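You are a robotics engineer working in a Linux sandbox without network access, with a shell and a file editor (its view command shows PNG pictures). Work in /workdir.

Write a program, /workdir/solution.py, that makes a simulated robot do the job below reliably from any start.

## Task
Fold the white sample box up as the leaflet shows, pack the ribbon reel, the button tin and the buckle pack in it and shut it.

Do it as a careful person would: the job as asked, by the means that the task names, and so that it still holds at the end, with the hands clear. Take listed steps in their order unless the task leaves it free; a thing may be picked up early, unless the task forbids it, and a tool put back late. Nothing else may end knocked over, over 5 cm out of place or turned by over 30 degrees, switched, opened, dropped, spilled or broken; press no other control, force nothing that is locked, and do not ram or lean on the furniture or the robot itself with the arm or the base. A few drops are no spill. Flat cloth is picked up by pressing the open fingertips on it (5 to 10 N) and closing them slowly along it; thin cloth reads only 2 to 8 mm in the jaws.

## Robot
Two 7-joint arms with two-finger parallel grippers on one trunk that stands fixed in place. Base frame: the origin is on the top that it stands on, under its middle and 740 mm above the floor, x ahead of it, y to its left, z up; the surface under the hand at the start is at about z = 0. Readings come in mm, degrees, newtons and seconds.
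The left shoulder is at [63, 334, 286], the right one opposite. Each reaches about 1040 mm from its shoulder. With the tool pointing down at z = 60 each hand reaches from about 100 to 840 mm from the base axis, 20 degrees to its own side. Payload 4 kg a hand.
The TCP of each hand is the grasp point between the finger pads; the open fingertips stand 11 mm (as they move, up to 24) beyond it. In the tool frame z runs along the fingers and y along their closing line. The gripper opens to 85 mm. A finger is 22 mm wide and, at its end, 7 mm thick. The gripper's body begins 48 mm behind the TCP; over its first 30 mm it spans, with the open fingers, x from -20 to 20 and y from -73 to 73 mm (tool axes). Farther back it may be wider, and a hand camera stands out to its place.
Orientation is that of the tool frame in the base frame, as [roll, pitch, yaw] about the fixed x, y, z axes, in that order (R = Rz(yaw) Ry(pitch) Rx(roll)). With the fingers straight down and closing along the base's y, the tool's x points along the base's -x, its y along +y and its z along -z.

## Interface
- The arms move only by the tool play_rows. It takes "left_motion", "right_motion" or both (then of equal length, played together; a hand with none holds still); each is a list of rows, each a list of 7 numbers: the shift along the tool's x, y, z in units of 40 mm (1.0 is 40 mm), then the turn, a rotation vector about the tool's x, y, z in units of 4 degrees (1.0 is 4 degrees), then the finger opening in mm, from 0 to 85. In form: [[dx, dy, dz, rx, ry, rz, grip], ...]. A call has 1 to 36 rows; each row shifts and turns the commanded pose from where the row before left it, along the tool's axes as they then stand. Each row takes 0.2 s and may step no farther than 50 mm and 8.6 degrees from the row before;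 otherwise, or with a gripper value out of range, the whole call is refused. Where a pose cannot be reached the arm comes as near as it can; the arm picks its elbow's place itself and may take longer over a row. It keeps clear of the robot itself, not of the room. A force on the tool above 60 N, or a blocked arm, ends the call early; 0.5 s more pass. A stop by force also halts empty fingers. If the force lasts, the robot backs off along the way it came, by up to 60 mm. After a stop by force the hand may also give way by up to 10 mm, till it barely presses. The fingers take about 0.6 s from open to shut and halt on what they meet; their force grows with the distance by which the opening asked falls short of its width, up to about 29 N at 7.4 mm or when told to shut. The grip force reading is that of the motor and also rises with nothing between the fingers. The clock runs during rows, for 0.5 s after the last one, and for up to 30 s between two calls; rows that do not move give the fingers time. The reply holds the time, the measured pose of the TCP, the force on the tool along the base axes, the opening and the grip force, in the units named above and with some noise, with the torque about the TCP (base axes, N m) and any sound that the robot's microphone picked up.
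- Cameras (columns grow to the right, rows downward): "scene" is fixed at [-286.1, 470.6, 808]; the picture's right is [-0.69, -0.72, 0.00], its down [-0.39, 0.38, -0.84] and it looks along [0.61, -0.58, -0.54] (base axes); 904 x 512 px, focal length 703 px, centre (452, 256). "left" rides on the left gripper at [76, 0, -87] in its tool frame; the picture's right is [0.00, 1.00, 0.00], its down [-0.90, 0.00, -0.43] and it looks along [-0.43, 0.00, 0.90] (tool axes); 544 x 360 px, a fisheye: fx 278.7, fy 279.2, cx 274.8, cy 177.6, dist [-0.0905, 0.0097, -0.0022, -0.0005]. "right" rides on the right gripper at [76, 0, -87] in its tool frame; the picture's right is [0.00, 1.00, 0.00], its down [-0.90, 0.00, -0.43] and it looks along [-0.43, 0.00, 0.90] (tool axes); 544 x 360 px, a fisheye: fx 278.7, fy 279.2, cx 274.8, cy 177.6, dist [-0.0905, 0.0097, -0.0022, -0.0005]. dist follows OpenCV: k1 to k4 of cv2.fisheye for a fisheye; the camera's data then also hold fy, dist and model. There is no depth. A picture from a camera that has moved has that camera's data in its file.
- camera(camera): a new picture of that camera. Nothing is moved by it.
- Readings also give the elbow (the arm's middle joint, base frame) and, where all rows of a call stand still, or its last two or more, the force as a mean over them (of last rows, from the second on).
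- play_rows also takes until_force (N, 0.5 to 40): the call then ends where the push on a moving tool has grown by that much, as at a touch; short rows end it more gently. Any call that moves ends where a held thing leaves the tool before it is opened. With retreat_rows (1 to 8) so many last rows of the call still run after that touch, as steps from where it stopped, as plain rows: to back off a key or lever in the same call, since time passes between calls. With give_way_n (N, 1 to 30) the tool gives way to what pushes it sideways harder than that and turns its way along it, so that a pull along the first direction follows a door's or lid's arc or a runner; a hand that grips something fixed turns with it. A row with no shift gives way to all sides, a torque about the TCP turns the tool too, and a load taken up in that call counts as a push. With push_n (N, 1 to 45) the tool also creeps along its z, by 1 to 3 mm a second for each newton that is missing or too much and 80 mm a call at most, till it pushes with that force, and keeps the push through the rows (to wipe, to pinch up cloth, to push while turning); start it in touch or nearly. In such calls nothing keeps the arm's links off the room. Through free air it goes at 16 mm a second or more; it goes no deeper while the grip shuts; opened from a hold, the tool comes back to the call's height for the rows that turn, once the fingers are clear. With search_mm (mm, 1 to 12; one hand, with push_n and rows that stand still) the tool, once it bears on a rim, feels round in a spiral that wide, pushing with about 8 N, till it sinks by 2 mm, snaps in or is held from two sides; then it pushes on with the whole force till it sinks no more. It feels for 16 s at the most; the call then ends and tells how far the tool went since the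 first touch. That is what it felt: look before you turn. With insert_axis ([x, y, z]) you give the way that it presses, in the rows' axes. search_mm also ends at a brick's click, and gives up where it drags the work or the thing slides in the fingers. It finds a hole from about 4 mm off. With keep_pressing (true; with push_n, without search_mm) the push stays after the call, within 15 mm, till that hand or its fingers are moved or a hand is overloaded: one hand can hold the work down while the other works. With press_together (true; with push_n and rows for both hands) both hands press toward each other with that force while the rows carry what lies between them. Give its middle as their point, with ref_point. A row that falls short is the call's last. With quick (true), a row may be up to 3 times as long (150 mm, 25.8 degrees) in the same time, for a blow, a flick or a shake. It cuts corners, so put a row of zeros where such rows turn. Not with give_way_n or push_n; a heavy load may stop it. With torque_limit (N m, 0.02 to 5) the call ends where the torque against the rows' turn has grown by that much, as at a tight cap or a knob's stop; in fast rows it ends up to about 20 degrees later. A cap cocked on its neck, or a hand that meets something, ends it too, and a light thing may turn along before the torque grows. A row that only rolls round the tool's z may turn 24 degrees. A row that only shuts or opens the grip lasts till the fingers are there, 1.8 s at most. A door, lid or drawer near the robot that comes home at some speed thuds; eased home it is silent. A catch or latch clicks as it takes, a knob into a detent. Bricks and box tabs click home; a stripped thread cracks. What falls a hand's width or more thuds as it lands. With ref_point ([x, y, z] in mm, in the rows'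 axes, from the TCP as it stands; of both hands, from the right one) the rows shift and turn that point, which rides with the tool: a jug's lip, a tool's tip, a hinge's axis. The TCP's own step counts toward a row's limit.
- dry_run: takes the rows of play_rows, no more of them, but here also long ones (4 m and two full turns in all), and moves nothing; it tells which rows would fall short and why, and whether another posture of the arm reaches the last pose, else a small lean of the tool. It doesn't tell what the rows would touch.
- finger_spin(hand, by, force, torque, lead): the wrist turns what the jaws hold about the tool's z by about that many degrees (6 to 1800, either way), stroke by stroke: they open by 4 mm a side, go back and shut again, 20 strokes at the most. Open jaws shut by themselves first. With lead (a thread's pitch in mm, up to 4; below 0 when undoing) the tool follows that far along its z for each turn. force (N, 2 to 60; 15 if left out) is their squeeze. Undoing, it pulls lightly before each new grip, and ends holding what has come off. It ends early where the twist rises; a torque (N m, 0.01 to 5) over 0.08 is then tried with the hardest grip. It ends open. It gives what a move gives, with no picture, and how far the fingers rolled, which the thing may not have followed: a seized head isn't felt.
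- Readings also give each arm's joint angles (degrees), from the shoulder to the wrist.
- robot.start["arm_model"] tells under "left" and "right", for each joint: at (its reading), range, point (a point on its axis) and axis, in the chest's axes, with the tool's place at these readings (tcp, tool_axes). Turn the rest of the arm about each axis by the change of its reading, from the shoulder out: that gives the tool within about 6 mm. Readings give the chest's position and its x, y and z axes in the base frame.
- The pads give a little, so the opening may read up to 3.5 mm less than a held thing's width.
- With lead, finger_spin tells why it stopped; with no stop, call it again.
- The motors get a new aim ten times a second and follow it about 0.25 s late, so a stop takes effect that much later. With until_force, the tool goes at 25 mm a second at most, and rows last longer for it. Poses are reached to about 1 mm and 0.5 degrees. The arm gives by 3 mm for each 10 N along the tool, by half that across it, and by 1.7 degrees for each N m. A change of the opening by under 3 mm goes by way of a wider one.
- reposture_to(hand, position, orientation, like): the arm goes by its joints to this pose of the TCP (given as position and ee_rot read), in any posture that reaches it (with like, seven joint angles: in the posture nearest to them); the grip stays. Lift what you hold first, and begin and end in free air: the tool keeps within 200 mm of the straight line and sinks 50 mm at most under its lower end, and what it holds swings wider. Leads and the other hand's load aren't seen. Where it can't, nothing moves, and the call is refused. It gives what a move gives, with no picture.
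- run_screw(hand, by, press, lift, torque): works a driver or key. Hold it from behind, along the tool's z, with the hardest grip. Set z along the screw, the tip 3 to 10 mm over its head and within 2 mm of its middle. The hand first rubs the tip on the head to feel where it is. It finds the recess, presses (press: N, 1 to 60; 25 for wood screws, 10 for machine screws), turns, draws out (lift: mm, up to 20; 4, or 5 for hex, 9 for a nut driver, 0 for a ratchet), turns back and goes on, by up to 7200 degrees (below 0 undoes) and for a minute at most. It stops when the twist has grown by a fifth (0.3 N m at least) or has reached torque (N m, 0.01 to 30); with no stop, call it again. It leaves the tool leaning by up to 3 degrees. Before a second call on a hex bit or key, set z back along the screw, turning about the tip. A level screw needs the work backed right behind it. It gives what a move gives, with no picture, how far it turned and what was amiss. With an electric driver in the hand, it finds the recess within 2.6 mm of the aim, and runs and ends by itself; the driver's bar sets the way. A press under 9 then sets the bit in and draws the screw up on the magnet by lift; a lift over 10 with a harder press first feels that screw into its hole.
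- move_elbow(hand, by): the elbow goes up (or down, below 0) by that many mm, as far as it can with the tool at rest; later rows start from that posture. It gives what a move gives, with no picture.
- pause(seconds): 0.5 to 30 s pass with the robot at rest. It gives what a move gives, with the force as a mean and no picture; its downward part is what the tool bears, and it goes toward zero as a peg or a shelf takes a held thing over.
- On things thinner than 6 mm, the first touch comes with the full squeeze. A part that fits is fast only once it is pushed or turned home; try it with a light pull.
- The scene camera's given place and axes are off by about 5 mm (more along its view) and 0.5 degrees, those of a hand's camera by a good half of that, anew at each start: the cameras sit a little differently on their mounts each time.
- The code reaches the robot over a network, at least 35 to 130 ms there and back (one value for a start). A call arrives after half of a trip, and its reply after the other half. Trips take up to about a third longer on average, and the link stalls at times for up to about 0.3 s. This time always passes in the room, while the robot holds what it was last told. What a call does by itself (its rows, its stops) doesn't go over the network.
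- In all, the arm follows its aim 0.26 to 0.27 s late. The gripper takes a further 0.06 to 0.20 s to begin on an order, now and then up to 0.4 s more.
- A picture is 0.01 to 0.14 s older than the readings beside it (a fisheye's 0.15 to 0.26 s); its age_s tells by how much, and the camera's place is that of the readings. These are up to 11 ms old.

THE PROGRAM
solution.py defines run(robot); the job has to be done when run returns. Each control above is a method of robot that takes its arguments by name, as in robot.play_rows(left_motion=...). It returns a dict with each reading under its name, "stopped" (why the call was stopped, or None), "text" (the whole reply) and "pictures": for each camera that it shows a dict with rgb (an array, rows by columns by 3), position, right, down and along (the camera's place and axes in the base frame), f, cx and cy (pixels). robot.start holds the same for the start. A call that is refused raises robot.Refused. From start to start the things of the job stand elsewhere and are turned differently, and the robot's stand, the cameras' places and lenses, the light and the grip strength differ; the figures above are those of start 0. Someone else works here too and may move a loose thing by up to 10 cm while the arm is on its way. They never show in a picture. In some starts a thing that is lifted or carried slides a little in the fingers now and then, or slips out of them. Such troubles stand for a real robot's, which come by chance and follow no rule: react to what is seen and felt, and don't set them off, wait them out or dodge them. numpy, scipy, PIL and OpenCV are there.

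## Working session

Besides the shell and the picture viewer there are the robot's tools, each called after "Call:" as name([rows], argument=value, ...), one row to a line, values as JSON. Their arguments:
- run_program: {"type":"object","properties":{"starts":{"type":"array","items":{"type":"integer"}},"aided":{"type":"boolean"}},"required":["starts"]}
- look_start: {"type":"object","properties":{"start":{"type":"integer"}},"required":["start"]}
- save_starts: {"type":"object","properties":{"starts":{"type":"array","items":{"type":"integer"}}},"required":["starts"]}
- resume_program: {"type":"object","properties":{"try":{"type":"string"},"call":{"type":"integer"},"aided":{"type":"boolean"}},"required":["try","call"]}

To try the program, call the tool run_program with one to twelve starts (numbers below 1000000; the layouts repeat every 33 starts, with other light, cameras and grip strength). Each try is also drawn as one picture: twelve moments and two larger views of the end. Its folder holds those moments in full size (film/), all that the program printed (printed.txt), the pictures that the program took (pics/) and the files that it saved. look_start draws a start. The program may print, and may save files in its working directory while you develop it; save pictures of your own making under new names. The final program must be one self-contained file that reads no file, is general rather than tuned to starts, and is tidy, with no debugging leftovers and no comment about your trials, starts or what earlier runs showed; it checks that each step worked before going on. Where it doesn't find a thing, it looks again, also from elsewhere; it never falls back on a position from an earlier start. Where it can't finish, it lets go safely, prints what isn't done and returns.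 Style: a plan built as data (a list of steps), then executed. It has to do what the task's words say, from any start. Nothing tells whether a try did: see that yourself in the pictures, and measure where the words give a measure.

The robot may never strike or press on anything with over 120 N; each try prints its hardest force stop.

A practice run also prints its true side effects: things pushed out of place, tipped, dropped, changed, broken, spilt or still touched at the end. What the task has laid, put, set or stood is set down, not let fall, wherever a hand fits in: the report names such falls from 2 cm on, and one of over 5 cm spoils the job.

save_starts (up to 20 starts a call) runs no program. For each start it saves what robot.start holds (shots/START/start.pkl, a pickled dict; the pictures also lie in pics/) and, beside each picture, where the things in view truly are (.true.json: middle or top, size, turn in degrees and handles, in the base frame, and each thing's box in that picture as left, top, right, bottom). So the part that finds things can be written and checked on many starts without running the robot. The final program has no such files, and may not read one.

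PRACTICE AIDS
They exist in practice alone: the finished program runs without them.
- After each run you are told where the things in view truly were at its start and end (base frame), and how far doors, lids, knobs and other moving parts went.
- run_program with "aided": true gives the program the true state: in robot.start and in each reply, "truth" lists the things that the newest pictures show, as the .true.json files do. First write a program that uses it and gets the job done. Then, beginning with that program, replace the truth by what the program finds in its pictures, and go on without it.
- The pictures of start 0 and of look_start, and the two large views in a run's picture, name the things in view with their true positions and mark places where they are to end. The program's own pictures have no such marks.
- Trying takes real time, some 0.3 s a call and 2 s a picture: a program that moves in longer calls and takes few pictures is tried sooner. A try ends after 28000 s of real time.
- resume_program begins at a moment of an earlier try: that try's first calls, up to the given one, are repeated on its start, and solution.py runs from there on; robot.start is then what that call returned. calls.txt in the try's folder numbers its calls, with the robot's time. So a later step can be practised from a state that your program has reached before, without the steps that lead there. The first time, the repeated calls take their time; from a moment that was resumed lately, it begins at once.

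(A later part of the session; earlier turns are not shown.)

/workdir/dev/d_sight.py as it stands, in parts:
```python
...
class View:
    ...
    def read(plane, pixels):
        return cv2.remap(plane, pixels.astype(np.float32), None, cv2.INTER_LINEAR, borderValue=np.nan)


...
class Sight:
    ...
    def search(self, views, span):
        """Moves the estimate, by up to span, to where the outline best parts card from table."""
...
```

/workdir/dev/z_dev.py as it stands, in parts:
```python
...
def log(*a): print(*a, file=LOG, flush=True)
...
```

```bash
cd /workdir; cat > tmp/cs.py <<'EOF'
import re,glob,sys
for d in sorted(glob.glob('runs/08[0-9]_start*')+glob.glob('runs/07[6-9]_start*')):
    try: L=open(d+'/log.txt').read().split('\n')
    except: continue
    st={}; sec=False; out=[]; F=None; n=0
    for l in L:
        if l.startswith('=='): 
            if sec and out: out.append('|')
            sec=l.startswith('== curl')
        for k,v in re.findall(r' (front|top|inner)=(-?\d+)',l): st[k]=int(v)
        if not sec: continue
        m=re.search(r'\] lift_edge<curl [LR]\[(.*?)\] F\[(.*?)\]',l)
        if m: P=[float(x) for x in m[1].split()]; F=[float(x) for x in m[2].split()]
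        m=re.search(r'pause<curl [LR]\[(.*?)\] F\[(.*?)\]',l)
        if m and F:
            f=[float(x) for x in m[2].split()]; n+=1
            if n<4: out.append(f"(F{-F[1]:.0f},{F[2]:.0f} z{P[2]:.1f} felt{sum(x*x for x in f)**.5:.1f} {st.get('front',0)}/{st.get('top',0)}/{st.get('inner',0)})")
        m=re.search(r'pause<let_set [LR]\[(.*?)\] F\[(.*?)\]',l)
        if m: f=[float(x) for x in m[2].split()]; out.append(f"curl{sum(x*x for x in f)**.5:.1f}")
        if 'move<let_set' in l: out.append(f"{st.get('front',0)}/{st.get('top',0)}/{st.get('inner',0)}")
    if out: print(d[5:].replace('_start','.'),' '.join(out)[:190].rstrip('| '))
EOF
python3 tmp/cs.py
```

```text
079.37 (F13,6 z20.0 felt1.5 37/25/8) curl7.5 50/47/4
079.40 (F13,6 z20.6 felt0.1 0/5/-2) (F8,4 z20.8 felt1.6 38/19/8) curl5.2 50/46/1
079.44 (F13,2 z20.3 felt2.1 35/26/10) curl4.3 50/48/1
079.54 (F12,6 z20.1 felt0.1 0/6/-2) (F8,3 z20.4 felt2.4 38/21/9) curl4.0 47/48/1
079.88 (F12,2 z20.4 felt2.2 34/29/9) curl4.7 50/53/1
080.39 (F14,6 z20.1 felt0.1 0/7/-2) (F6,6 z20.7 felt1.7 38/21/9) curl4.3 50/49/1
080.40 (F12,5 z20.3 felt0.1 0/7/-2) (F7,5 z20.7 felt1.6 37/22/8) curl4.9 49/48/1
080.41 (F13,7 z20.1 felt1.8 35/28/8) curl3.8 49/51/1
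080.45 (F14,2 z20.5 felt1.8 32/31/10) curl4.3 50/52/2
080.47 (F12,2 z20.1 felt0.1 0/6/-2) (F10,4 z20.4 felt2.6 35/25/10) curl4.1 50/49/1
080.48 (F13,7 z20.5 felt1.7 36/25/9) curl7.9 50/42/9
080.51 (F14,2 z20.2 felt0.1 0/10/-2) (F9,2 z20.8 felt2.0 35/28/9) curl4.6 50/52/1
080.53 (F12,6 z20.2 felt2.0 37/24/9) curl4.5 49/47/1
080.56 (F15,3 z20.1 felt2.2 30/36/10) curl3.8 49/48/2
080.64 (F12,5 z20.4 felt1.8 35/28/9) curl5.5 50/46/4
082.39 (F12,6 z20.4 felt0.1 0/5/-2) (F8,5 z20.8 felt1.9 39/19/8) curl7.3 50/43/6
082.46 (F12,4 z19.8 felt0.1 0/7/0) (F9,2 z20.4 felt1.7 37/23/9) curl5.1 50/48/1
082.47 (F14,6 z20.5 felt0.1 0/5/-2) (F8,3 z21.0 felt1.6 39/19/9) curl3.9 50/48/1
082.48 (F13,6 z20.4 felt0.2 0/5/-2) (F7,6 z20.7 felt1.6 39/19/9) curl8.3 50/31/22
082.51 (F12,4 z20.2 felt0.3 0/7/-2) (F9,6 z20.5 felt1.6 38/22/8) curl4.3 48/47/1
082.52 (F12,6 z20.3 felt0.0 0/4/-2) (F9,5 z20.5 felt0.1 11/9/0) curl6.6 50/46/1
082.56 (F14,2 z20.0 felt0.1 0/4/-2) (F8,3 z20.2 felt2.7 35/24/11) curl4.5 50/52/1
082.57 (F12,5 z20.3 felt0.1 0/5/-2) (F7,4 z20.8 felt2.0 40/19/9) curl7.8 50/36/17
082.59 (F13,4 z20.1 felt0.1 0/4/-2) (F7,3 z21.0 felt1.6 39/17/8) curl6.0 50/46/1
082.61 (F13,6 z20.1 felt0.2 0/4/-2) (F8,5 z20.4 felt1.9 38/21/9) curl4.7 50/49/1
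082.62 (F14,1 z20.2 felt0.1 2/15/0) (F7,2 z21.3 felt1.7 34/33/8) curl4.0 50/51/1
083.63 (F14,3 z20.1 felt0.1 0/9/-2) (F8,2 z20.9 felt1.8 36/25/8) curl3.9 50/50/1
083.65 (F12,6 z20.3 felt0.1 0/2/-2) (F7,5 z20.8 felt0.1 0/2/-2) (F13,5 z20.5 felt1.6 38/25/9) curl3.9 48/51/1
083.66 (F12,5 z20.5 felt0.2 0/5/-2) (F7,4 z20.7 felt2.0 39/19/9) curl7.6 50/46/9
083.67 (F12,6 z19.9 felt0.1 0/6/-2) (F8,4 z20.7 felt1.6 39/20/8) curl4.1 50/46/1
083.68 curl0.1 0/0/0 | (F12,3 z20.1 felt0.1 0/9/-2) (F8,2 z20.7 felt1.7 36/25/9) curl4.2 50/47/1
083.69 (F12,4 z20.3 felt0.1 0/4/-2) (F7,4 z20.9 felt1.9 39/18/9) curl4.0 50/50/1
083.70 (F13,6 z20.4 felt0.1 0/5/-2) (F7,4 z21.0 felt1.7 39/19/9) curl4.5 50/47/1
083.71 (F12,5 z19.9 felt1.7 36/27/9) curl5.1 50/47/1
083.73 (F12,5 z20.4 felt0.0 0/4/-2) (F7,5 z21.0 felt1.7 39/18/8) curl4.0 50/47/1
083.74 (F13,5 z20.2 felt0.1 0/4/-2) (F9,2 z20.8 felt1.9 40/17/8) curl7.7 50/46/8
083.91 (F12,4 z19.9 felt0.1 0/7/-2) (F7,4 z20.7 felt1.5 38/21/8) curl7.2 50/47/4
083.92 (F12,5 z20.0 felt0.1 0/2/-2) (F8,5 z20.5 felt2.2 40/16/9) curl6.4 50/46/1
085.75 (F12,5 z20.3 felt0.2 0/6/-2) (F8,4 z20.9 felt1.9 38/21/8) curl4.0 49/46/1
085.76 (F12,5 z20.4 felt1.8 36/28/9) curl3.9 50/49/1
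085.77 (F13,3 z20.2 felt0.2 0/7/-2) curl0.1 0/7/-2 | (F12,2 z20.3 felt2.0 37/26/9) (F7,3 z21.1 felt1.4 40/23/7)
085.78 (F13,2 z19.9 felt0.2 0/9/-2) (F8,2 z20.9 felt2.2 36/25/8) curl5.8 50/47/2
085.80 (F12,4 z19.8 felt0.1 0/9/-2) (F7,2 z20.7 felt1.9 36/25/8) curl3.9 50/51/1
085.82 (F13,3 z20.3 felt0.2 0/6/-2) (F8,2 z21.0 felt1.8 38/22/9) curl5.0 50/46/1
085.83 (F14,4 z20.4 felt0.1 0/5/-2) (F9,2 z21.2 felt0.1 11/6/-2) curl4.2 50/23/39
085.86 (F14,8 z20.1 felt0.0 0/5/-2) (F8,6 z20.7 felt1.8 39/19/9) curl4.3 49/51/1
085.87 (F12,4 z20.4 felt2.6 39/17/11) curl9.2 50/35/17
085.88 (F13,2 z20.5 felt0.1 0/4/-2) (F9,3 z20.5 felt2.2 33/29/11) curl5.1 50/47/1
085.93 (F13,4 z20.6 felt0.3 0/6/-2) (F7,3 z20.8 felt1.9 38/20/9) curl5.5 50/47/1
085.97 (F13,0 z20.1 felt0.1 0/7/-2) (F8,4 z20.3 felt2.2 36/26/10) curl4.0 50/51/1
```

```bash
cd /workdir && wc -l dev/*.py | tail -30 && cat dev/f_job.py
```

```text
    11 dev/ed.py
   652 dev/f_job.py
    38 dev/kin.py
    11 dev/layouts.py
    40 dev/lib0.py
    66 dev/lib1.py
    69 dev/off.py
    23 dev/stages.py
     9 dev/states.py
     1 dev/u_wings.py
    17 dev/vis.py
    81 dev/x1.py
    13 dev/x2.py
    25 dev/x3.py
    89 dev/x4.py
   105 dev/x5.py
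    82 dev/x6.py
    20 dev/x7.py
    17 dev/x8.py
     9 dev/y1.py
    22 dev/y2.py
    25 dev/y3.py
    30 dev/y4.py
    24 dev/y5.py
    31 dev/y6.py
    42 dev/y7.py
    27 dev/y8.py
    26 dev/y9.py
   157 dev/z_dev.py
  3448 total


# ---------------------------------------------------------------- the job

class Moved(Exception):
    """Something is not where it was; the step has to be thought over."""


def posed(frame, run, by=np.zeros(3)):
    """Poses of a frame that lies on the table, in the base frame."""
    return [(place(frame, p) + by, spin(frame[2]) @ R, gap) for p, R, gap in run]


def way_start(frame, way):
    return posed(frame, [way.start])[0]


class Job:
    def __init__(self, robot):
        self.arms, self.sight, self.room = Arms(robot), Sight(), None
        self.angles, self.loose, self.packed, self.fallen = {}, {}, {}, set()
        self.held, self.tried, self.origin, self.placed, self.states = None, None, None, False, ()

    @property
    def box(self):
        return self.sight.box

    def run_of(self, way, *names, by=np.zeros(3)):
        return posed(self.box, [pose for name in names for pose in way.runs[name]], by)

    def toward(self, direction):
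        return spin(self.box[2]) @ direction

    def obstacles(self, but=None):
        """Points of the card and of the trimmings that lie about."""
        return np.vstack([place(self.box, card_points(self.angles))]
                         + [thing_points(name, *where) for name, where in self.loose.items() if name != but])

    # ------------------------------------------------------------ looking

    def views(self, cameras=CAMERAS):
        time.sleep(0.4)
        return [View(camera, self.arms.picture(camera), self.arms.balls()) for camera in cameras]

    def look_round(self, radius, height, rolls):
        """Views from high up, all round each hand."""
        arms, views = self.arms, []
        for hand in HANDS:
            arms.rise(hand, radius, height)
        for hand in HANDS:
            for roll in rolls if arms.chart(hand)[5] < 0 else rolls[::-1]:
                arms.play(hand, arms.thin_out(hand, [arms.chart(hand), np.r_[arms.chart(hand)[:5], roll]]))
                views += self.views([hand])
        return views + self.views(["scene"])

    def survey(self):
        """Finds the table and what is on it."""
        sight, views = self.sight, []
        for look, enough in (((380, 750, (-120, 0, 120)), 1), ((420, 690, (-160, -60, 60, 160)), 0.7)):
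            views += self.look_round(*look)
            sight.learn_table_colour(views)
            table, table_score = sight.find_table(views)
            blank, blank_score = sight.find_blank(views, table)
            sight.expect_box(blank, 10)
            sight.fit(views)
            leaflet, leaflet_score = sight.find_leaflet(views, table)
            things = {name: sight.find_thing(views, name, table, 750, BOARD_HEIGHT) for name in THINGS}
            if min(table_score / 0.25, blank_score / 0.6, leaflet_score / 0.6, *(s / 0.35 for _, s in things.values())) > enough:
                break
        else:
            raise Trouble("the box, the leaflet or a trimming is not to be seen")
        table[2] += 180 * (cos(leaflet[2] - table[2]) < 0)
        board, _ = sight.find_board(views, np.mean([pose for pose, _ in things.values()], 0))
        self.room = sight.room = Room(table, leaflet, board, sight.find_clutter(views, table, board))
        self.loose = {name: (pose, BOARD_HEIGHT) for name, (pose, _) in things.items()}

    def expect(self, pose, doubt, angles):
        self.sight.expect_box(pose, doubt)
        for name, angle in angles.items():
            self.sight.expect_angle(name, angle, 12 if angle < -20 else 4)

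    def allow_for(self, step, unsure=True):
        """Lets the next looks weigh the states that a step may have left the card in."""
        self.states = step.states if unsure else ()

    def fit(self, views, doubt):
        """Fits the box and its springy creases to the views.  Gives how well it fits, and the creases' angles."""
        sight = self.sight
        angles = self.angles | sight.likeliest(views, self.states)
        self.expect(self.box, doubt, angles)
        share, count = sight.fit(views)
        return share * (count > 30), angles

    def recognise(self, views, doubt, span):
        """Fits the box where it should be and, unless that fits very well, within span of there.  A poorer fit
        will do where the box seems not to have moved; with none, all stays as it was."""
        sight, fits = self.sight, []
        self.expect(self.box, doubt, self.angles)
        state, spread = sight.state.copy(), sight.spread.copy()
        for reach in (0, 15, span):
            if reach:
                sight.search(views, reach)
            share, angles = self.fit(views, 5 if reach else doubt)
            stayed = np.linalg.norm((self.box - state[:3]) * vec(1, 1, 3)) < 2 * doubt
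            fits.append((share + 0.03 * (not reach), share > (0.4 if stayed else 0.52), angles, sight.state, sight.spread))
            sight.state, sight.spread = state.copy(), spread.copy()
            if share > 0.72:
                break
        _, enough, *estimate = max(fits, key=lambda fit: fit[0])
        if enough:
            self.angles, sight.state, sight.spread = estimate
        return enough

    def locate(self, doubt=4):
        """Measures where the box is from where the hands are."""
        if not self.recognise(self.views(), doubt, 30 if self.held else 120):
            raise Trouble("the box is not to be seen as it should be")

    def confirm(self):
        """Looks at the box once more before a hand goes down to it."""
        before = self.box
        self.locate()
        if np.linalg.norm((self.box - before) * vec(1, 1, 4)) > 18:
            raise Moved

    def check(self, step, felt):
        """Looks whether the card stands as the step should leave it.  If it was felt to bend, less will do."""
        views, undone = self.views(), {name: self.angles.get(name, 0) for name in step.result}
        if self.sight.favours(views, step.result, undone) < (-0.5 if felt else 0.1):
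            raise Trouble(f"the {step.name} has not stayed where it should")
        self.angles.update(step.result)
        self.recognise(views, 4, 30)

    def overview(self, middle):
        """Views of a place from both hands, held high over it as far as they get there."""
        self.let_go()
        views = []
        for hand in HANDS:
            self.park(hand, facing=middle)
            views += self.views([hand])
        return views + self.views(["scene"])

    def find_box(self):
        """Looks for the box from above, in ever wider bounds and with other guesses at its lid.  Tells whether it was seen."""
        known = self.angles
        for span in (120, 120, 300):
            views = self.overview(self.box)
            for guess in [{}] + [state for state in self.states if "lid" in state][15::18]:
                self.angles = known | guess
                if self.recognise(views, 8, span):
                    return True
        self.angles = known
        return False

    def find_thing(self, name, views, span):
        """Measures anew where a trimming lies and tells whether it was seen.  One that fell may lie upside down."""
        for by_colour in (True, False) if name in self.fallen else (True,):
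            pose, base = self.loose[name]
            for _ in range(2):
                pose, score = self.sight.find_thing(views, name, pose, span, base, by_colour)
                assumed, base = base, self.ground_at(pose)
                if score < 0.35 or base == assumed:
                    break
            if score >= 0.35:
                self.loose[name] = pose, base
                return True
        return False

    def ground_at(self, pose):
        point = pose * vec(1, 1, 0)
        if oblong_distance(BOARD, unplace(self.room.board, point)) < 0:
            return BOARD_HEIGHT
        return CARD if oblong_distance(PANELS["floor"][3], unplace(self.box, point)) < 0 else 0.0

    # ------------------------------------------------------------ getting about

    def go(self, hand, p, R, gap, margin=22):
        """Brings a hand to a pose through free air."""
        arms = self.arms
        for behind in (0, 0, 100):
            route = arms.route(hand, p, R, gap, self.room, self.obstacles(arms.carried), margin, behind)
            if route:
                break
            if not (self.held and self.held[0] != hand):
                direct = arms.thin_out(hand, [arms.chart(hand), to_chart(hand, p[None], R[None])[0]])
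                self.park(other(hand), arm_balls(hand, [(*pose, gap) for pose in direct[::-3]]))
        else:
            raise Barred(f"there is no free path for the {hand} hand")
        if not arms.travel(hand, [(*pose, gap) for pose in route]):
            raise Trouble(f"the {hand} hand was stopped on its way")
        arms.reach(hand, p, R, 3)

    def hover(self, hand, pose, up=90, margin=22):
        """Brings a hand as far above a pose as it gets with ease, for its camera to look."""
        p, R, gap = pose
        others = self.arms.centres(other(hand))
        ways = [Way((up - h) / 25, at=[(p + h * Z, R, gap)]) for h in np.linspace(0, up, 4)]
        free = [way.start for _, way, balls in rate(hand, ways, np.zeros(3), self.room)
                if ball_gap(balls, ARM_RADII, others, ARM_RADII)[0] > 25]
        self.go(hand, *(free[0] if free else pose), margin)

    def park(self, hand, keep_off=np.zeros((0, 3)), facing=None):
        """Takes a hand up, out of the way of the other arm and of these balls, or to where it sees a place."""
        arms = self.arms
        here = arms.chart(hand)
        rolls = [np.clip(here[5], -120, 120)] if facing is None else (-135, -45, 45, 135)
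        C = np.array(list(product(range(-160, 161, 10), (300, 380, 460, 540), (610, 700), [0], [0], rolls)))
        P, R = from_chart(hand, C)
        joints, elbow, _ = posture(hand, P, R)
        balls = arm_centres(hand, hand_centres(P, R, arms.gap[hand]), elbow)
        others = np.vstack([arms.centres(other(hand))[0], keep_off.reshape(-1, 3)])
        cost = (np.linalg.norm((C - here) * CHART_SCALE, axis=1) / 200 + shortfall(joints, 30)
                + shortfall(self.room.clearance(balls) - 25, 40) + 3 * shortfall(ball_gap(balls, ARM_RADII, others, ARM_RADII) - 30, 110))
        if facing is not None:
            cost += np.linalg.norm((P - 170 * R[:, :, 0] - facing)[:, :2], axis=1) / 25 + arms.random.uniform(0, 3, len(C))
        for i in np.argsort(cost)[:8]:
            route = np.isfinite(cost[i]) and arms.route(hand, P[i], R[i], arms.gap[hand], self.room, self.obstacles())
            if route and arms.travel(hand, route):
                return

    def make_room(self, hand, poses, also=np.zeros((0, 3))):
        """Parks the other hand if it is where this one has to go, or where the box will pass."""
        balls, others = arm_balls(hand, poses), self.arms.centres(other(hand))
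        if ball_gap(others, ARM_RADII, balls, ARM_RADII)[0] < 60 or len(also) and ball_gap(others, ARM_RADII, also, [0])[0] < 40:
            self.park(other(hand), balls)

    def let_go(self):
        """The pressing hand aims well below the table, so it rises straight until it is free."""
        if self.held:
            hand, self.held = self.held[0], None
            p, R = self.arms.pose(hand)
            self.arms.shift(hand, 38 * Z)
            self.arms.play(hand, [(p - 45 * R[:, 2], R)])

    def come_down(self, hand, way):
        """Puts the shut fingers on the card."""
        self.hover(hand, way_start(self.box, way), 60)
        self.confirm()
        above, (p, R, _) = self.run_of(way, "down")
        self.arms.move(hand, [above])
        self.arms.reach(hand, p + 12 * Z, R, 1.5)
        if not self.arms.touch(hand, -20 * Z) or abs(self.arms.pose(hand)[0][2] - p[2]) > 6:
            raise Trouble("the card is not felt where it should be")
        self.held = hand, way

    def hold(self, hand, way, force):
        """Presses the card down and keeps it so."""
        arms = self.arms
        self.come_down(hand, way)
        for force in (force, 0.75 * force, 0.55 * force):
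            blocked = arms.stay(hand, 4, push=-force * Z, keep_pressing=True)
            for _ in range(3):
                aside = arms.force(hand) * vec(1, 1, 0)
                if not blocked and np.linalg.norm(aside) > 2.5:
                    blocked = arms.shift(hand, 0.6 * aside, push=-force * Z, keep_pressing=True)
            if not blocked:
                return
            way.cost += 1
        raise Trouble("the box can't be held down")

    def begin(self, step, force=38):
        """Picks the hands and a way, holds the box down and brings the working hand to the way's start.
        Where the holding arm would bar its path, the working hand goes first."""
        _, hand, way, hold = choose(step, self.box, self.room, self.held)
        self.tried = hold
        if self.held != (other(hand), hold):
            self.let_go()
            self.make_room(other(hand), self.run_of(hold, "down"))
            self.hold(other(hand), hold, force)
        try:
            self.hover(hand, way_start(self.box, way))
        except Barred:
            way.cost += 1
            self.let_go()
            self.hover(hand, way_start(self.box, way), 30)
            self.hold(other(hand), hold, force)
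            self.hover(hand, way_start(self.box, way), 30)
        self.confirm()
        self.tried = way
        if not self.arms.can_follow(hand, self.run_of(way, *way.runs)):
            raise Trouble(f"the {hand} hand would fall short")
        self.arms.move(hand, [way_start(self.box, way)])
        return hand, way

    # ------------------------------------------------------------ sliding the box

    def slide(self, legs):
        arms = self.arms
        self.let_go()
        for hand, grip, path in legs:
            swept = place_each(path, raised(self.angles)[::5]).reshape(-1, 3)
            self.make_room(hand, [posed(pose, grip.runs["down"])[k] for pose in path for k in (0, 1)], swept)
            if grip.start[2] == 0:
                self.drag(hand, grip, path)
                return
            self.hover(hand, way_start(self.box, grip))
            self.confirm()
            above, at = self.run_of(grip, "down")
            arms.reach(hand, *above[:2], 1.5)
            if arms.play(hand, [at], until_force=5):
                raise Trouble("the fingers don't get round the wall")
            if not 0.8 < arms.close(hand) < 16:
< truncated lines 334-357 >
...self.find_box()

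    def next_step(self, todo):
        """The easiest of the steps that are due; where none is easy, the box is slid to a better place."""
        for step in todo:
            if step.action == "pack" and not step.ways:
                self.plan_packing(step, todo)
        for _ in range(4):
            due = [step for step in todo if step.stage == todo[0].stage]
            costs = [choose(step, self.box, self.room, self.held)[0] + 2 * step.troubles for step in due]
            step, walls = due[int(np.argmin(costs))], bool(wall_ways(self.angles))
            cost = min(costs) - 2 * step.troubles
            if walls and not self.placed:
                cost = max(choose(later, self.box, self.room, roughly=True)[0] for later in todo)
            self.placed = walls
            if cost < (5 if walls else 8):
                return step
            legs = best_slide(todo, self.box, self.angles, self.room, self.arms.random)
            if legs:
                self.slide(legs)
            elif np.isfinite(min(costs)):
                return step
        raise Trouble("the hands can't get at the box")

    # ------------------------------------------------------------ folding

    def lift_edge(self, hand, way, inward, force):
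        """Presses a fingertip against a flat panel's edge and slowly carries it up by friction.  Gives how far
        off its expected place the edge was."""
        arms, inward = self.arms, self.toward(inward)
        arms.reach(hand, *self.run_of(way, "near")[-1][:2])
        arms.touch(hand, -7 * Z, 2)
        arms.shift(hand, 12 * inward - 1.2 * Z, step=5)
        for _ in range(5):
            felt = arms.force(hand)
            missing = force + felt @ inward
            if missing < 2.5 and felt[2] > 1.5:
                break
            arms.shift(hand, min(missing / 2, 5) * inward + np.clip(felt[2] - 4, -3, 6) / 3.3 * Z)
        off = arms.pose(hand)[0] - self.run_of(way, "lift")[0][0]
        arms.move(hand, self.run_of(way, "lift", by=off + 1.5 * Z)[1:], step=3)
        return off * vec(1, 1, 0)

    def let_set(self, hand, way, step, seconds=3):
        """Keeps a crease bent until it has set, then lets it spring back and looks at it."""
        felt = np.linalg.norm(self.arms.pause(hand, seconds)) > 1
        self.arms.move(hand, self.run_of(way, "away"))
        self.check(step, felt)

    def fold(self, step):
        """Bends a panel well past upright, as it springs back."""
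        hand, way = self.begin(step)
        off = self.lift_edge(hand, way, -PANELS[step.name][2], 14)
        self.arms.pause(hand, 2)
        for run in ("off", "beside"):
            self.arms.move(hand, self.run_of(way, run))
        self.arms.move(hand, self.run_of(way, "under", by=off / 2) + self.run_of(way, "over"))
        self.arms.move(hand, self.run_of(way, "over")[-1:])
        self.let_set(hand, way, step, 4)

    def tuck_in(self, step):
        arms = self.arms
        hand, way = self.begin(step)
        arms.move(hand, self.run_of(way, "near", "sweep"))
        felt = np.linalg.norm(arms.pause(hand, 3)[:2]) > 0.28
        arms.move(hand, self.run_of(way, "away"))
        self.check(step, felt)

    def curl(self, step):
        """Bends the front wall's lower crease first and its top one next, so that the inner one won't take all the bend."""
        arms = self.arms
        hand, way = self.begin(step)
        self.allow_for(step)
        for force in (14, 9, 15, 9):
            if self.angles.get("front", 0) < 12:
                self.lift_edge(hand, way, Y, force)
                self.angles["front"] = 17 * (np.linalg.norm(arms.pause(hand, 3)) > 1)
                arms.move(hand, self.run_of(way, "down"))
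                self.locate()
        if self.angles["front"] < 12:
            raise Trouble("the front wall's edge keeps slipping off the finger")
        arms.move(hand, self.run_of(way, "curl")[:1] * 3 + self.run_of(way, "curl"))
        self.let_set(hand, way, step, 4)

    def lock(self, step):
        """Rolls the inner wall over the ears and presses it home till its two tabs click into the floor."""
        arms = self.arms
        hand, way = self.begin(step)
        state = "standing" if self.angles["front"] > 80 else "sprung" if self.angles["inner"] else "curled"
        stopped = arms.play(hand, self.run_of(way, state, "down"), until_force=28)
        self.angles["inner"] = 0 if stopped and state == "sprung" else 35
        if stopped or arms.play(hand, self.run_of(way, "pinch"), step=4) or arms.close(hand) > 28:
            raise Trouble("the inner wall does not go down")
        for _ in range(4):
            if arms.reply[hand + "_finger_gap"] > 11.5:
                arms.shift(hand, self.toward(-6 * Y), step=2)
        if arms.reply[hand + "_finger_gap"] > 13:
            raise Trouble("the inner wall does not go home")
        arms.set_gap(hand, 30)
        arms.shift(hand, 50 * Z)
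        for pose in self.run_of(way, "top"):
            arms.move(hand, [pose] * 3)
            arms.touch(hand, -15 * Z, 3)
            arms.stay(hand, 8, push=-22 * Z)
            arms.shift(hand, 20 * Z)
            if arms.clicks > 1:
                break
        arms.shift(hand, 40 * Z)
        self.check(step, arms.clicks > 0)
        if arms.clicks < 2 and step.troubles < 3:
            raise Trouble("the tabs have not clicked in")

    def swing_up(self, step):
        """Bends the back wall up, with the lid."""
        arms = self.arms
        hand, way = self.begin(step)
        arms.move(hand, self.run_of(way, "near"))
        arms.move(hand, self.run_of(way, "grip") * 2)
        if not 0.8 < arms.close(hand) < 8:
            raise Trouble("the lid's flap is not in the fingers")
        arms.move(hand, self.run_of(way, "swing"))
        self.let_set(hand, way, step)

    def stand_up(self, step):
        """Pushes the back wall upright, against its ears."""
        hand, way = self.begin(step, 25)
        self.arms.move(hand, self.run_of(way, "near", "up"), step=25)
        self.let_set(hand, way, step, 4)

    def shut(self, step):
        """One hand pushes the lid over near its hinge; the other one holds the box and leads the flap in."""
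        arms = self.arms
        hand, way = self.begin(step, 20)
        arms.move(hand, self.run_of(way, "near", "up"), step=25)
        if arms.force(other(hand))[2] < 6:
            raise Trouble("the box has slipped from under the holding hand")
        self.angles.update(back=40, lid=20)
        if arms.play(hand, self.run_of(way, "over"), until_force=13):
            raise Trouble("the lid catches on something")
        self.angles.update(back=70, lid=50)
        (helper, guide), self.held = self.held, None
        arms.move(helper, self.run_of(guide, "ready"))
        arms.move(hand, self.run_of(way, "lower"))
        arms.move(helper, self.run_of(guide, "guide"))
        for pose, back_off in zip(self.run_of(way, "tuck"), self.run_of(guide, "yielding")):
            arms.play(hand, [pose], until_force=11)
            arms.move(helper, [back_off])
        for pose in self.run_of(way, "home"):
            if arms.play(hand, [pose], until_force=9) and arms.tip_height(hand) > LID_TOP + 3:
                raise Trouble("the flap does not go in")
        arms.pause(hand, 5)
        arms.shift(hand, 40 * Z)
        self.make_room(hand, self.run_of(way, "front"))
        p, R, _ = self.run_of(way, "front")[0]
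        arms.move(hand, [(p + 40 * Z, R)])
        arms.touch(hand, -46 * Z, 2)
        proud = arms.tip_height(hand) > LID_TOP + 1
        arms.shift(hand, 50 * Z)
        if proud:
            raise Trouble("the lid has not gone home")
        self.angles.update(step.result)
        self.allow_for(step)
        if not self.find_box() or min(self.angles["back"], self.angles["lid"]) < 80:
            raise Trouble("the lid is not seen to stay shut")

    # ------------------------------------------------------------ packing

    def plan_packing(self, step, todo):
        """The ways to pack a thing, with the box and the other things as they will be by then."""
        earlier = [s for s in todo if s.stage < step.stage]
        angles = self.angles | {name: a for s in earlier for name, a in s.result.items()}
        packed = self.packed | {s.name: np.r_[SLOTS[s.name][:2], 90] for s in earlier if s.name in SLOTS}
        card = np.vstack([raised(angles)] + [thing_points(name, pose, CARD) for name, pose in packed.items()])
        around = [thing_points(name, *where) for name, where in self.loose.items() if name != step.name and name not in packed]
        around = np.vstack([*around, place(self.box, raised(self.angles)) if not earlier else [-1000 * Z]])
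        step.ways = carry_ways(step.name, *self.loose[step.name], around, card, self.room)

    def pick_up(self, hand, name, pick):
        arms = self.arms
        before = self.loose[name][0]
        self.make_room(hand, posed(before, pick.runs["down"]))
        self.hover(hand, way_start(before, pick), 30)
        if not self.find_thing(name, self.views([hand]), 130):
            raise Trouble(f"the {name} is not where it was")
        pose = self.loose[name][0]
        pose[2] = before[2] + (pose[2] - before[2] + 90) % 180 - 90
        if np.linalg.norm((pose - before) * vec(1, 1, 1.5)) > 15:
            raise Moved
        above, (p, R, _) = run = posed(pose, pick.runs["down"])
        arms.move(hand, [above])
        arms.reach(hand, p + 28 * Z, R)
        if arms.play(hand, [(p, R)], until_force=4) and arms.pose(hand)[0][2] > p[2] + 4:
            raise Trouble(f"the fingers don't get round the {name}")
        if min(abs(2 * THINGS[name].max(0) - 1.5 - arms.close(hand))) > 5:
            raise Trouble(f"the {name} is not in the fingers")
        arms.carried, self.origin = name, (hand, run)
        arms.shift(hand, 75 * Z, step=25)

    def feel_load(self, hand):
        """Makes sure that the hand still has what it picked up."""
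        arms, name = self.arms, self.arms.carried
        if name and arms.reply[hand + "_finger_gap"] < 30:
            arms.carried, below = None, arms.pose(hand)[0] * vec(1, 1, 0)
            self.loose[name] = below, self.ground_at(below)
            self.fallen.add(name)
            raise Trouble(f"the {name} slipped from the fingers")

    def carry_over(self, hand, run):
        self.feel_load(hand)
        self.make_room(hand, run)
        try:
            self.hover(hand, (*run[0][:2], 0.0), 30, 40)
        finally:
            self.feel_load(hand)

    def set_down(self, hand, run):
        """Lets go of what a hand carries only once it is felt to rest."""
        arms = self.arms
        above, (p, R, gap) = run
        try:
            arms.move(hand, [above[:2]])
            arms.reach(hand, p + 22 * Z, R, 1.5)
            if not arms.touch(hand, -30 * Z, 2):
                raise Trouble(f"the {arms.carried} does not come to rest")
        finally:
            self.feel_load(hand)
        arms.set_gap(hand, gap)
        arms.carried = None
        arms.shift(hand, 90 * Z, step=25)

    def seek(self, name):
        """Looks for a thing from higher up, in ever wider bounds."""
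        for span in (150, 400, 800):
            if self.find_thing(name, self.overview(self.loose[name][0]), span):
                return
        raise Trouble(f"the {name} is not to be seen")

    def pack(self, step):
        name = step.name
        self.let_go()
        _, hand, way, _ = choose(step, self.box, self.room)
        step.ways = ()
        self.pick_up(hand, name, way.pick)
        self.carry_over(hand, self.run_of(way, "down"))
        self.locate()
        self.set_down(hand, self.run_of(way, "down"))
        self.loose[name] = np.r_[place(self.box, SLOTS[name])[:2], self.box[2] + 90], CARD
        self.find_thing(name, self.views([hand]), 60)
        if not self.count_as_packed(name):
            raise Trouble(f"the {name} is not in the box")

    def count_as_packed(self, name):
        """Takes a thing off the list of loose ones, if it lies in the box."""
        if name in self.loose and self.loose[name][1] == CARD:
            pose, _ = self.loose.pop(name)
            self.packed[name] = np.r_[unplace(self.box, pose * vec(1, 1, 0))[:2], pose[2] - self.box[2]]
        return name in self.packed

    # ------------------------------------------------------------ the whole

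    def release(self):
        """Puts back what a hand carries, and takes both hands off the box."""
        arms = self.arms
        if arms.carried:
            self.carry_over(*self.origin)
            self.set_down(*self.origin)
        for hand in HANDS:
            if self.held and self.held[0] == hand:
                continue
            if arms.reply[hand + "_finger_gap"] > arms.gap[hand] + 0.8:
                arms.set_gap(hand, min(arms.reply[hand + "_finger_gap"] + 20, 85))
            arms.shift(hand, np.clip(110 - arms.pose(hand)[0][2], 0, 80) * Z)
        self.let_go()

    def start_afresh(self, step):
        self.allow_for(step, step.troubles)
        self.release()
        for hand in filter(self.arms.turned_over, HANDS):
            self.arms.rise(hand, 380, 750)
        self.find_box()
        if step.name in self.loose:
            step.ways = ()
            self.seek(step.name)

    def work_through(self, todo):
        """Takes the steps off the list as they get done."""
        self.survey()
        setbacks, upset = 0, None
        while todo:
            step, self.tried = todo[0], None
            try:
                if upset:
                    self.start_afresh(upset)
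                step = self.next_step(todo)
                self.allow_for(step, step.troubles)
                getattr(self, step.action)(step)
                todo.remove(step)
                upset = None
            except (Moved, Trouble) as trouble:
                setbacks, upset = setbacks + 1, step
                step.troubles += isinstance(trouble, Trouble)
                if self.tried and isinstance(trouble, Trouble):
                    self.tried.cost += 1.5
                if step.troubles > 2 and self.count_as_packed(step.name):
                    print(f"The {step.name} fell over the box and is left as it lies: {trouble}.")
                    todo.remove(step)
                elif step.troubles > 5 or setbacks > 30:
                    raise Trouble(str(trouble) or "things keep moving")

    def withdraw(self):
        if self.room:
            self.release()
            for hand in HANDS:
                self.park(hand)


def run(robot):
    job, todo = Job(robot), make_plan()
    try:
        job.work_through(todo)
        print("The box is folded, packed and shut.")
    except (Trouble, robot.Refused) as trouble:
        print(f"Stopped: {trouble}.  Not done: {', '.join(map(str, todo))}.")
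    try:
        job.withdraw()
    except (Trouble, robot.Refused) as trouble:
        print(f"The hands are not clear: {trouble}.")
```

```bash
cd /workdir && cat dev/b_ways.py
```

```text
# ---------------------------------------------------------------- ways to do a stroke

class Way:
    """One way to do a stroke: named runs of poses (p, R, gap) in the box frame, and what speaks against it."""

    def __init__(self, cost, hands=HANDS, pick=None, **runs):
        self.cost, self.hands, self.pick, self.runs = cost, hands, pick, runs
        poses = [pose for run in runs.values() for pose in run[:-1:3] + run[-1:]]
        self.start = poses[0]
        self.P, self.R, gaps = (np.array(column) for column in zip(*poses))
        self.centres = hand_centres(self.P, self.R, gaps)


class Finger:
    """The part of a hand that pushes toward a side: the pad of one finger, or the narrow side of the shut fingers."""

    def __init__(self, toward, roll, back=0, gap=0, side=0, foremost=False):
        self.gap = float(gap)
        self.R = turn(toward * side) @ turn(np.cross(toward, Z) * back) @ downward(bearing(toward) + roll)
        ahead = toward @ self.R
        if roll % 180:
            edge = [(x, (1 if foremost else -1) * np.sign(ahead[1]) * gap / 2, tip_length(gap)) for x in (-11, 11)]
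        else:
            edge = [(11 * np.sign(ahead[0]), y, tip_length(gap)) for y in (-7, 7)]
        edge = np.array(edge) @ self.R.T
        self.reach = edge.mean(0)
        self.reach[2] = edge[:, 2].min()

    def at(self, point):
        return point - self.reach, self.R, self.gap


def clear_of(ways, card, margin=4, skip=0):
    """The ways whose hand, but for its first balls, keeps off these points."""
    tree = cKDTree(card)
    return [w for w in ways if (tree.query(w.centres[:, skip:])[0] - HAND_RADII[skip:]).min() > margin]


def swung(outward, angle):
    return cos(angle) * outward + sin(angle) * Z


def on_panel(crease, outward, angle, radius):
    """A point on the back of a panel that is bent up by angle."""
    return crease + radius * swung(outward, angle) + CARD / 2 * swung(outward, angle - 90)


def hold_ways(points, leans=(0, 12, 24, 36)):
    """Ways to press on the card with the shut fingers."""
    ways = []
    for lean in leans:
        for toward in np.arange(0, 360, 30) if lean else [0]:
            for roll in np.arange(0, 360, 45):
                R = downward(toward + roll, lean * heading(toward))
                back = lowest_tip(R, 0) * Z - R[:, 2] * vec(24, 24, 0)
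                ways += [Way(lean / 20, down=[(p + back - h * R[:, 2], R, 0.0) for h in (40, 0)]) for p in points]
    return ways


def lift_runs(finger, crease, outward, width, arc):
    """Down beside a flat panel's edge, against it, and up with it; arc lists angles and how far to press in at each."""
    foot = crease * vec(1, 1, 0) + width * outward
    return dict(near=[finger.at(foot + 12 * outward + 25 * Z), finger.at(foot + 7 * outward + 4 * Z)],
                lift=[finger.at(crease + (width - by) * swung(outward, a) - CARD / 2 * Z) for a, by in [(0, 0), *arc]])


def fold_ways(name, places, up_to):
    """Ways to lift a flat panel by its edge, to get under it where it has sprung back to, and to bend it over."""
    _, middle, outward, outline = PANELS[name]
    width = ((outline - middle[:2]) @ outward[:2]).max()
    ways = []
    for shift, roll in product(places, (90, -90)):
        crease = middle + CARD / 2 * Z + shift * np.cross(Z, outward)
        wide, narrow = Finger(-outward, roll, 4.5, 60), Finger(-outward, roll, 10, 36)
        off, *beside = [wide.at(crease + (width + by) * swung(outward, a)) for a, by in ((52, 14), (28, 10), (2, 8))]
        under = [wide.at(crease + (width * cos(a) - 1) * outward + max(width * sin(a) - 15, 1.5) * Z) for a in (22, 33, 46, 60, 80)]
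        over = [narrow.at(on_panel(crease, outward, a, width - 11)) for a in np.r_[95:up_to - 4:10, up_to]]
        away = over[-2::-2] + [(over[0][0] + 30 * Z + 10 * outward, *over[0][1:])]
        ways.append(Way(0, **lift_runs(wide, crease, outward, width, [(13, 0.7), (26, 1.3), (39, 2), (52, 2)]),
                        off=[off], beside=beside, under=under, over=over, away=away))
    return ways


def ear_ways(name, up_to):
    """Ways to sweep an ear of a standing side round to the inside."""
    side, _, end, _ = PANELS[name]
    outward = PANELS[side][2]
    hinge = (HALF_W - 0.7) * outward + EAR_Y * end
    angles = np.r_[-60:148:15, up_to, 123, 98, 80, 65]
    heights = np.r_[np.interp(angles[:-4], (0, 60, 110, 148), (12, 14, 28, 17)), 12, 10, 8, 7]
    ways = []
    for yaw in np.arange(0, 360, 45):
        R = downward(yaw)
        corners = np.array([(x, y, 0) for x in (-11, 11) for y in (-9, 9)]) @ R.T
        sweep = []
        for a, height, radius in zip(angles, heights, np.interp(angles, (60, 105), (45, 38))):
            lengthwise, ahead = cos(a) * end - sin(a) * outward, -cos(a) * outward - sin(a) * end
            point = hinge + radius * lengthwise - (CARD / 2 + (corners @ ahead).max()) * ahead
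            sweep.append((point + (height + 24) * Z, R, 0.0))
        near = [(sweep[0][0] + 8 * outward - 10 * end + h * Z, R, 0.0) for h in (50, 0)]
        ways.append(Way(0, near=near, sweep=sweep[:-4], away=sweep[-4:] + [(sweep[-1][0] + 60 * Z, R, 0.0)]))
    return ways


def front_run(x, roll, points, foremost=True):
    """Poses in which a pad is at points (y, z, lean back, gap) before or behind the front wall."""
    return [Finger(Y, roll, back, gap, foremost=foremost).at(vec(x, y, z)) for y, z, back, gap in points]


def curl_ways():
    """Ways to lift the front wall by its far edge, to stand it up against the ears and to bend its top over them."""
    ways = []
    for x, roll in product((0, -20, 20), (90, -90)):
        def run(back, gap, *points):
            return front_run(x, roll, [(y, z, back, gap) for y, z in points], False)
        ways.append(Way(
            abs(x) / 20, above=run(4.5, 60, (-209, 100)),
            **lift_runs(Finger(Y, roll, 4.5, 60), vec(x, -HALF_D, CARD / 2), -Y, -HALF_D - INNER_END,
                        [(6, 0.6), (12, 1.2), (19, 1.9), (25, 2.5), (31, 3), (37, 3.5), (44, 2), (50, 0)]),
            down=run(4.5, 60, (-184, 57), (-209, 46), (-209, 130)),
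            curl=run(10, 0, (-225, 100), (-215, 6), (-194, 6), (-188, 23), (-179, 40), (-167, 56), (-154, 71), (-138, 83),
                     (-118, 89), (-96, 92), (-72, 91), (-60, 82), (-53, 69), (-50, 55), (-50, 48)),
            away=run(10, 0, (-53, 69), (-72, 93), (-108, 115), (-150, 130))))
    return ways


def lock_ways():
    """Ways to roll the inner wall down between the fingers, to pinch it home by its very edge and to press its
    tabs in.  The runs that lead to the pinch start from a wall that is curled, that has sprung open again, or that stands."""
    ways = []
    for x, roll in product((0, -20, 20), (90, -90)):
        def run(*points, foremost=True):
            return front_run(x, roll, points, foremost)
        ways.append(Way(
            abs(x) / 20,
            curled=run((-150, 115, 10, 50), (-135, 80, 10, 50), (-112, 84, 12, 50), (-94, 87, 15, 50), (-72, 86, 20, 50),
                       (-58, 78, 20, 50), (-49, 68, 20, 50), (-45, 56, 20, 50), (-46, 46, 18, 46), (-49, 36, 14, 42),
                       (-51, 24, 9, 39)),
            sprung=run((-140, 90, 25, 46), (-128, 40, 25, 46), (-108, 44, 25, 46), (-90, 46, 22, 46), (-88, 44, 8, 42),
                       (-88, 32, 0, 36), (-88, 20, 0, 36), foremost=False),
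            standing=run((-53, 80, 0, 36), (-53, 20, 0, 36)),
            down=run((-53, 13, 4, 36), (-53, 2, 2, 36)),
            pinch=run(*[(gap - 89.5, 3, 2, gap) for gap in (30, 24, 18, 12)], (-84, 3, 2, 0)),
            top=[front_run(at, roll, [(-79, 64, 0, 0)])[0] for at in (x, -45, 45)]))
    return ways


BACK_CREASE, LID_HINGE = vec(0, HALF_D, CARD / 2), vec(0, HALF_D, CARD / 2 + WALL)
LID_LENGTH, LID_TOP = FLAP_Y - LID_Y, WALL + CARD


def swing_ways():
    """Ways to take the lid by its flap and to swing it up.  The pull keeps the lid's own crease straight, and
    the hand tilts along so that the flap keeps its bend."""
    ways = []
    for x, yaw, side, most in product((0, -40, 40), (0, 180), (0, -20, 20), (42, 32, 22)):
        def arc(angles, gap, by=np.zeros(3)):
            tilts = turn(np.outer(np.minimum(angles, most), X))
            return [(BACK_CREASE + x * X + (WALL + LID_LENGTH + 1.5) * swung(Y, a) + by + 16 * tilt[:, 2] - 24 * R[:, 2], R, float(gap))
                    for a, tilt, R in zip(angles, tilts, tilts @ downward(yaw, side * X))]
        ways.append(Way(abs(side) / 20 + (42 - most) / 7, near=arc([0], 60, vec(0, 5, 130)) + arc([0], 60, 5 * Y), grip=arc([0], 0),
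                        swing=arc(np.linspace(7, 66, 10), 0), away=arc((55, 45), 0) + arc([45] * 5, 60) + arc([45], 60, 50 * Z)))
    return ways


def push_ways(shutting):
    """Ways to get behind the open lid and to stand the back wall up, then to leave again or to push the lid over.
    That wall has to stand before the lid bends, so the hand leans back, raises the lid clear of its own body and
    goes round the hinge.  It eases off before it goes up to the lid again, or its friction would lift the box."""
    ways = []
    for x, side, lean in product((0, -45, 45), (0, -15, 15, -30, 30), (40, 30)):
        def finger(angle):
            return Finger(-Y, 180, np.interp(angle, (10, 50, 100, 140), (10, lean, lean, 22)), side=side)

        def behind(angle, by=-2 * Y):
            end = BACK_CREASE + x * X + (WALL + LID_LENGTH + CARD / 2) * swung(Y, angle)
            return finger(angle).at(end + 25 * unit(finger(angle).R[:, 2] * vec(0, 1, 1)) + by)

        def on_lid(*points, share=1.0):
            return [finger(a).at(on_panel(BACK_CREASE + x * X + WALL * swung(Y, min(share * a, 90)), Y, a, r)) for a, r in points]

        def on_wall(*points):
            return [finger(90).at(on_panel(BACK_CREASE + x * X, Y, a, r)) for a, r in points]
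        level, first = 90 - lean, 18 if shutting else 10
        up = [behind(a) for a in np.linspace(first, level - 3, 6)]
        up += on_lid((level + 10, 138), (level + 21, 125), (level + 29, 70), (level + 29, 25), share=0.75)
        up += on_wall((48, 64), (32, 56), (32, 42), (50, 42), (70, 42), (90, 42))
        runs = dict(near=[behind(first, vec(0, 25, h)) for h in (110, 0)], up=up)
        if shutting:
            runs.update(over=on_wall((68, 42), (68, 75)) + on_lid((92, 25), (100, 35), (110, 42), (120, 48), (130, 55), (138, 62), (145, 68)),
                        lower=on_lid((152, 70)), tuck=on_lid((158, 70), (163, 70), (168, 70)),
                        home=on_lid((174, 70), (180, 70)), front=on_lid((180, 130)))
        else:
            runs.update(away=up[-2:0:-1] + runs["near"][::-1])
        ways.append(Way((abs(side) + 40 - lean) / 20, **runs))
    return ways


def guide_ways():
    """Ways to hold the box by the top of its front wall, and then to set the fingers' side just beyond that
    wall's inner edge, where it leads the flap in as a shoehorn would."""
    ways = []
    for x, (roll, back), side in product((0, -35, 35), ((180, 25), (180, 35), (0, 35)), (0, -20, 20)):
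        def edge(*points):
            return [Finger(Y, roll, lean, side=side).at(vec(x, y, z)) for y, z, lean in points]
        R = Finger(Y, roll, back, side=side).R
        hold = vec(x, -80.5, WALL + CARD / 2 + lowest_tip(R, 0)) - R[:, 2] * vec(24, 24, 0)
        ways.append(Way((back - 25 + abs(side)) / 20 + (roll == 0), down=[(hold - h * R[:, 2], R, 0.0) for h in (40, 0)],
                        ready=[(hold + by, R, 0.0) for by in (vec(0, -2, 14), vec(0, -32, 27))] + edge((-125, 80, 8)),
                        guide=edge((-108, 86, 8), (-92, 80, 8), (-82, 72, 8), (-74, 66, 8), (-66, 64, 8)),
                        yielding=edge((-69, 64, 12), (-72, 64, 16), (-125, 80, 8))))
    return ways


def grip_way(middle, yaw, lean, gap, cost=0.0, **options):
    """Down round a low thing whose underside is at middle; the tool leans about its closing line."""
    R = downward(yaw, lean * heading(yaw))
    p = middle + 16 * Z
    p = p + R[:, 2] * (middle[2] + 3 + lowest_tip(R, gap - 16) - p[2]) / R[2, 2]
    return Way(cost, down=[(p + 70 * Z, R, float(gap)), (p, R, float(gap))], **options)


def wall_ways(angles):
    """Ways to take the box by a standing wall."""
    ways = []
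    for name in ("left side", "right side", "front"):
        _, middle, outward, _ = PANELS[name]
        lengthwise = np.cross(Z, outward)
        for shift, roll, lean in product((0, -45, 45), (0, 180), (0, -25, 25)) if angles.get(name, 0) > 70 else ():
            R = downward(bearing(lengthwise) + roll, lean * lengthwise)
            p = middle - 3.4 * outward * (name == "front") + shift * lengthwise + 28 * Z - 24 * R[:, 2]
            ways.append(Way(abs(lean) / 25 + abs(shift) / 90, down=[(p + 55 * Z, R, 30.0), (p, R, 30.0)]))
    return ways
```

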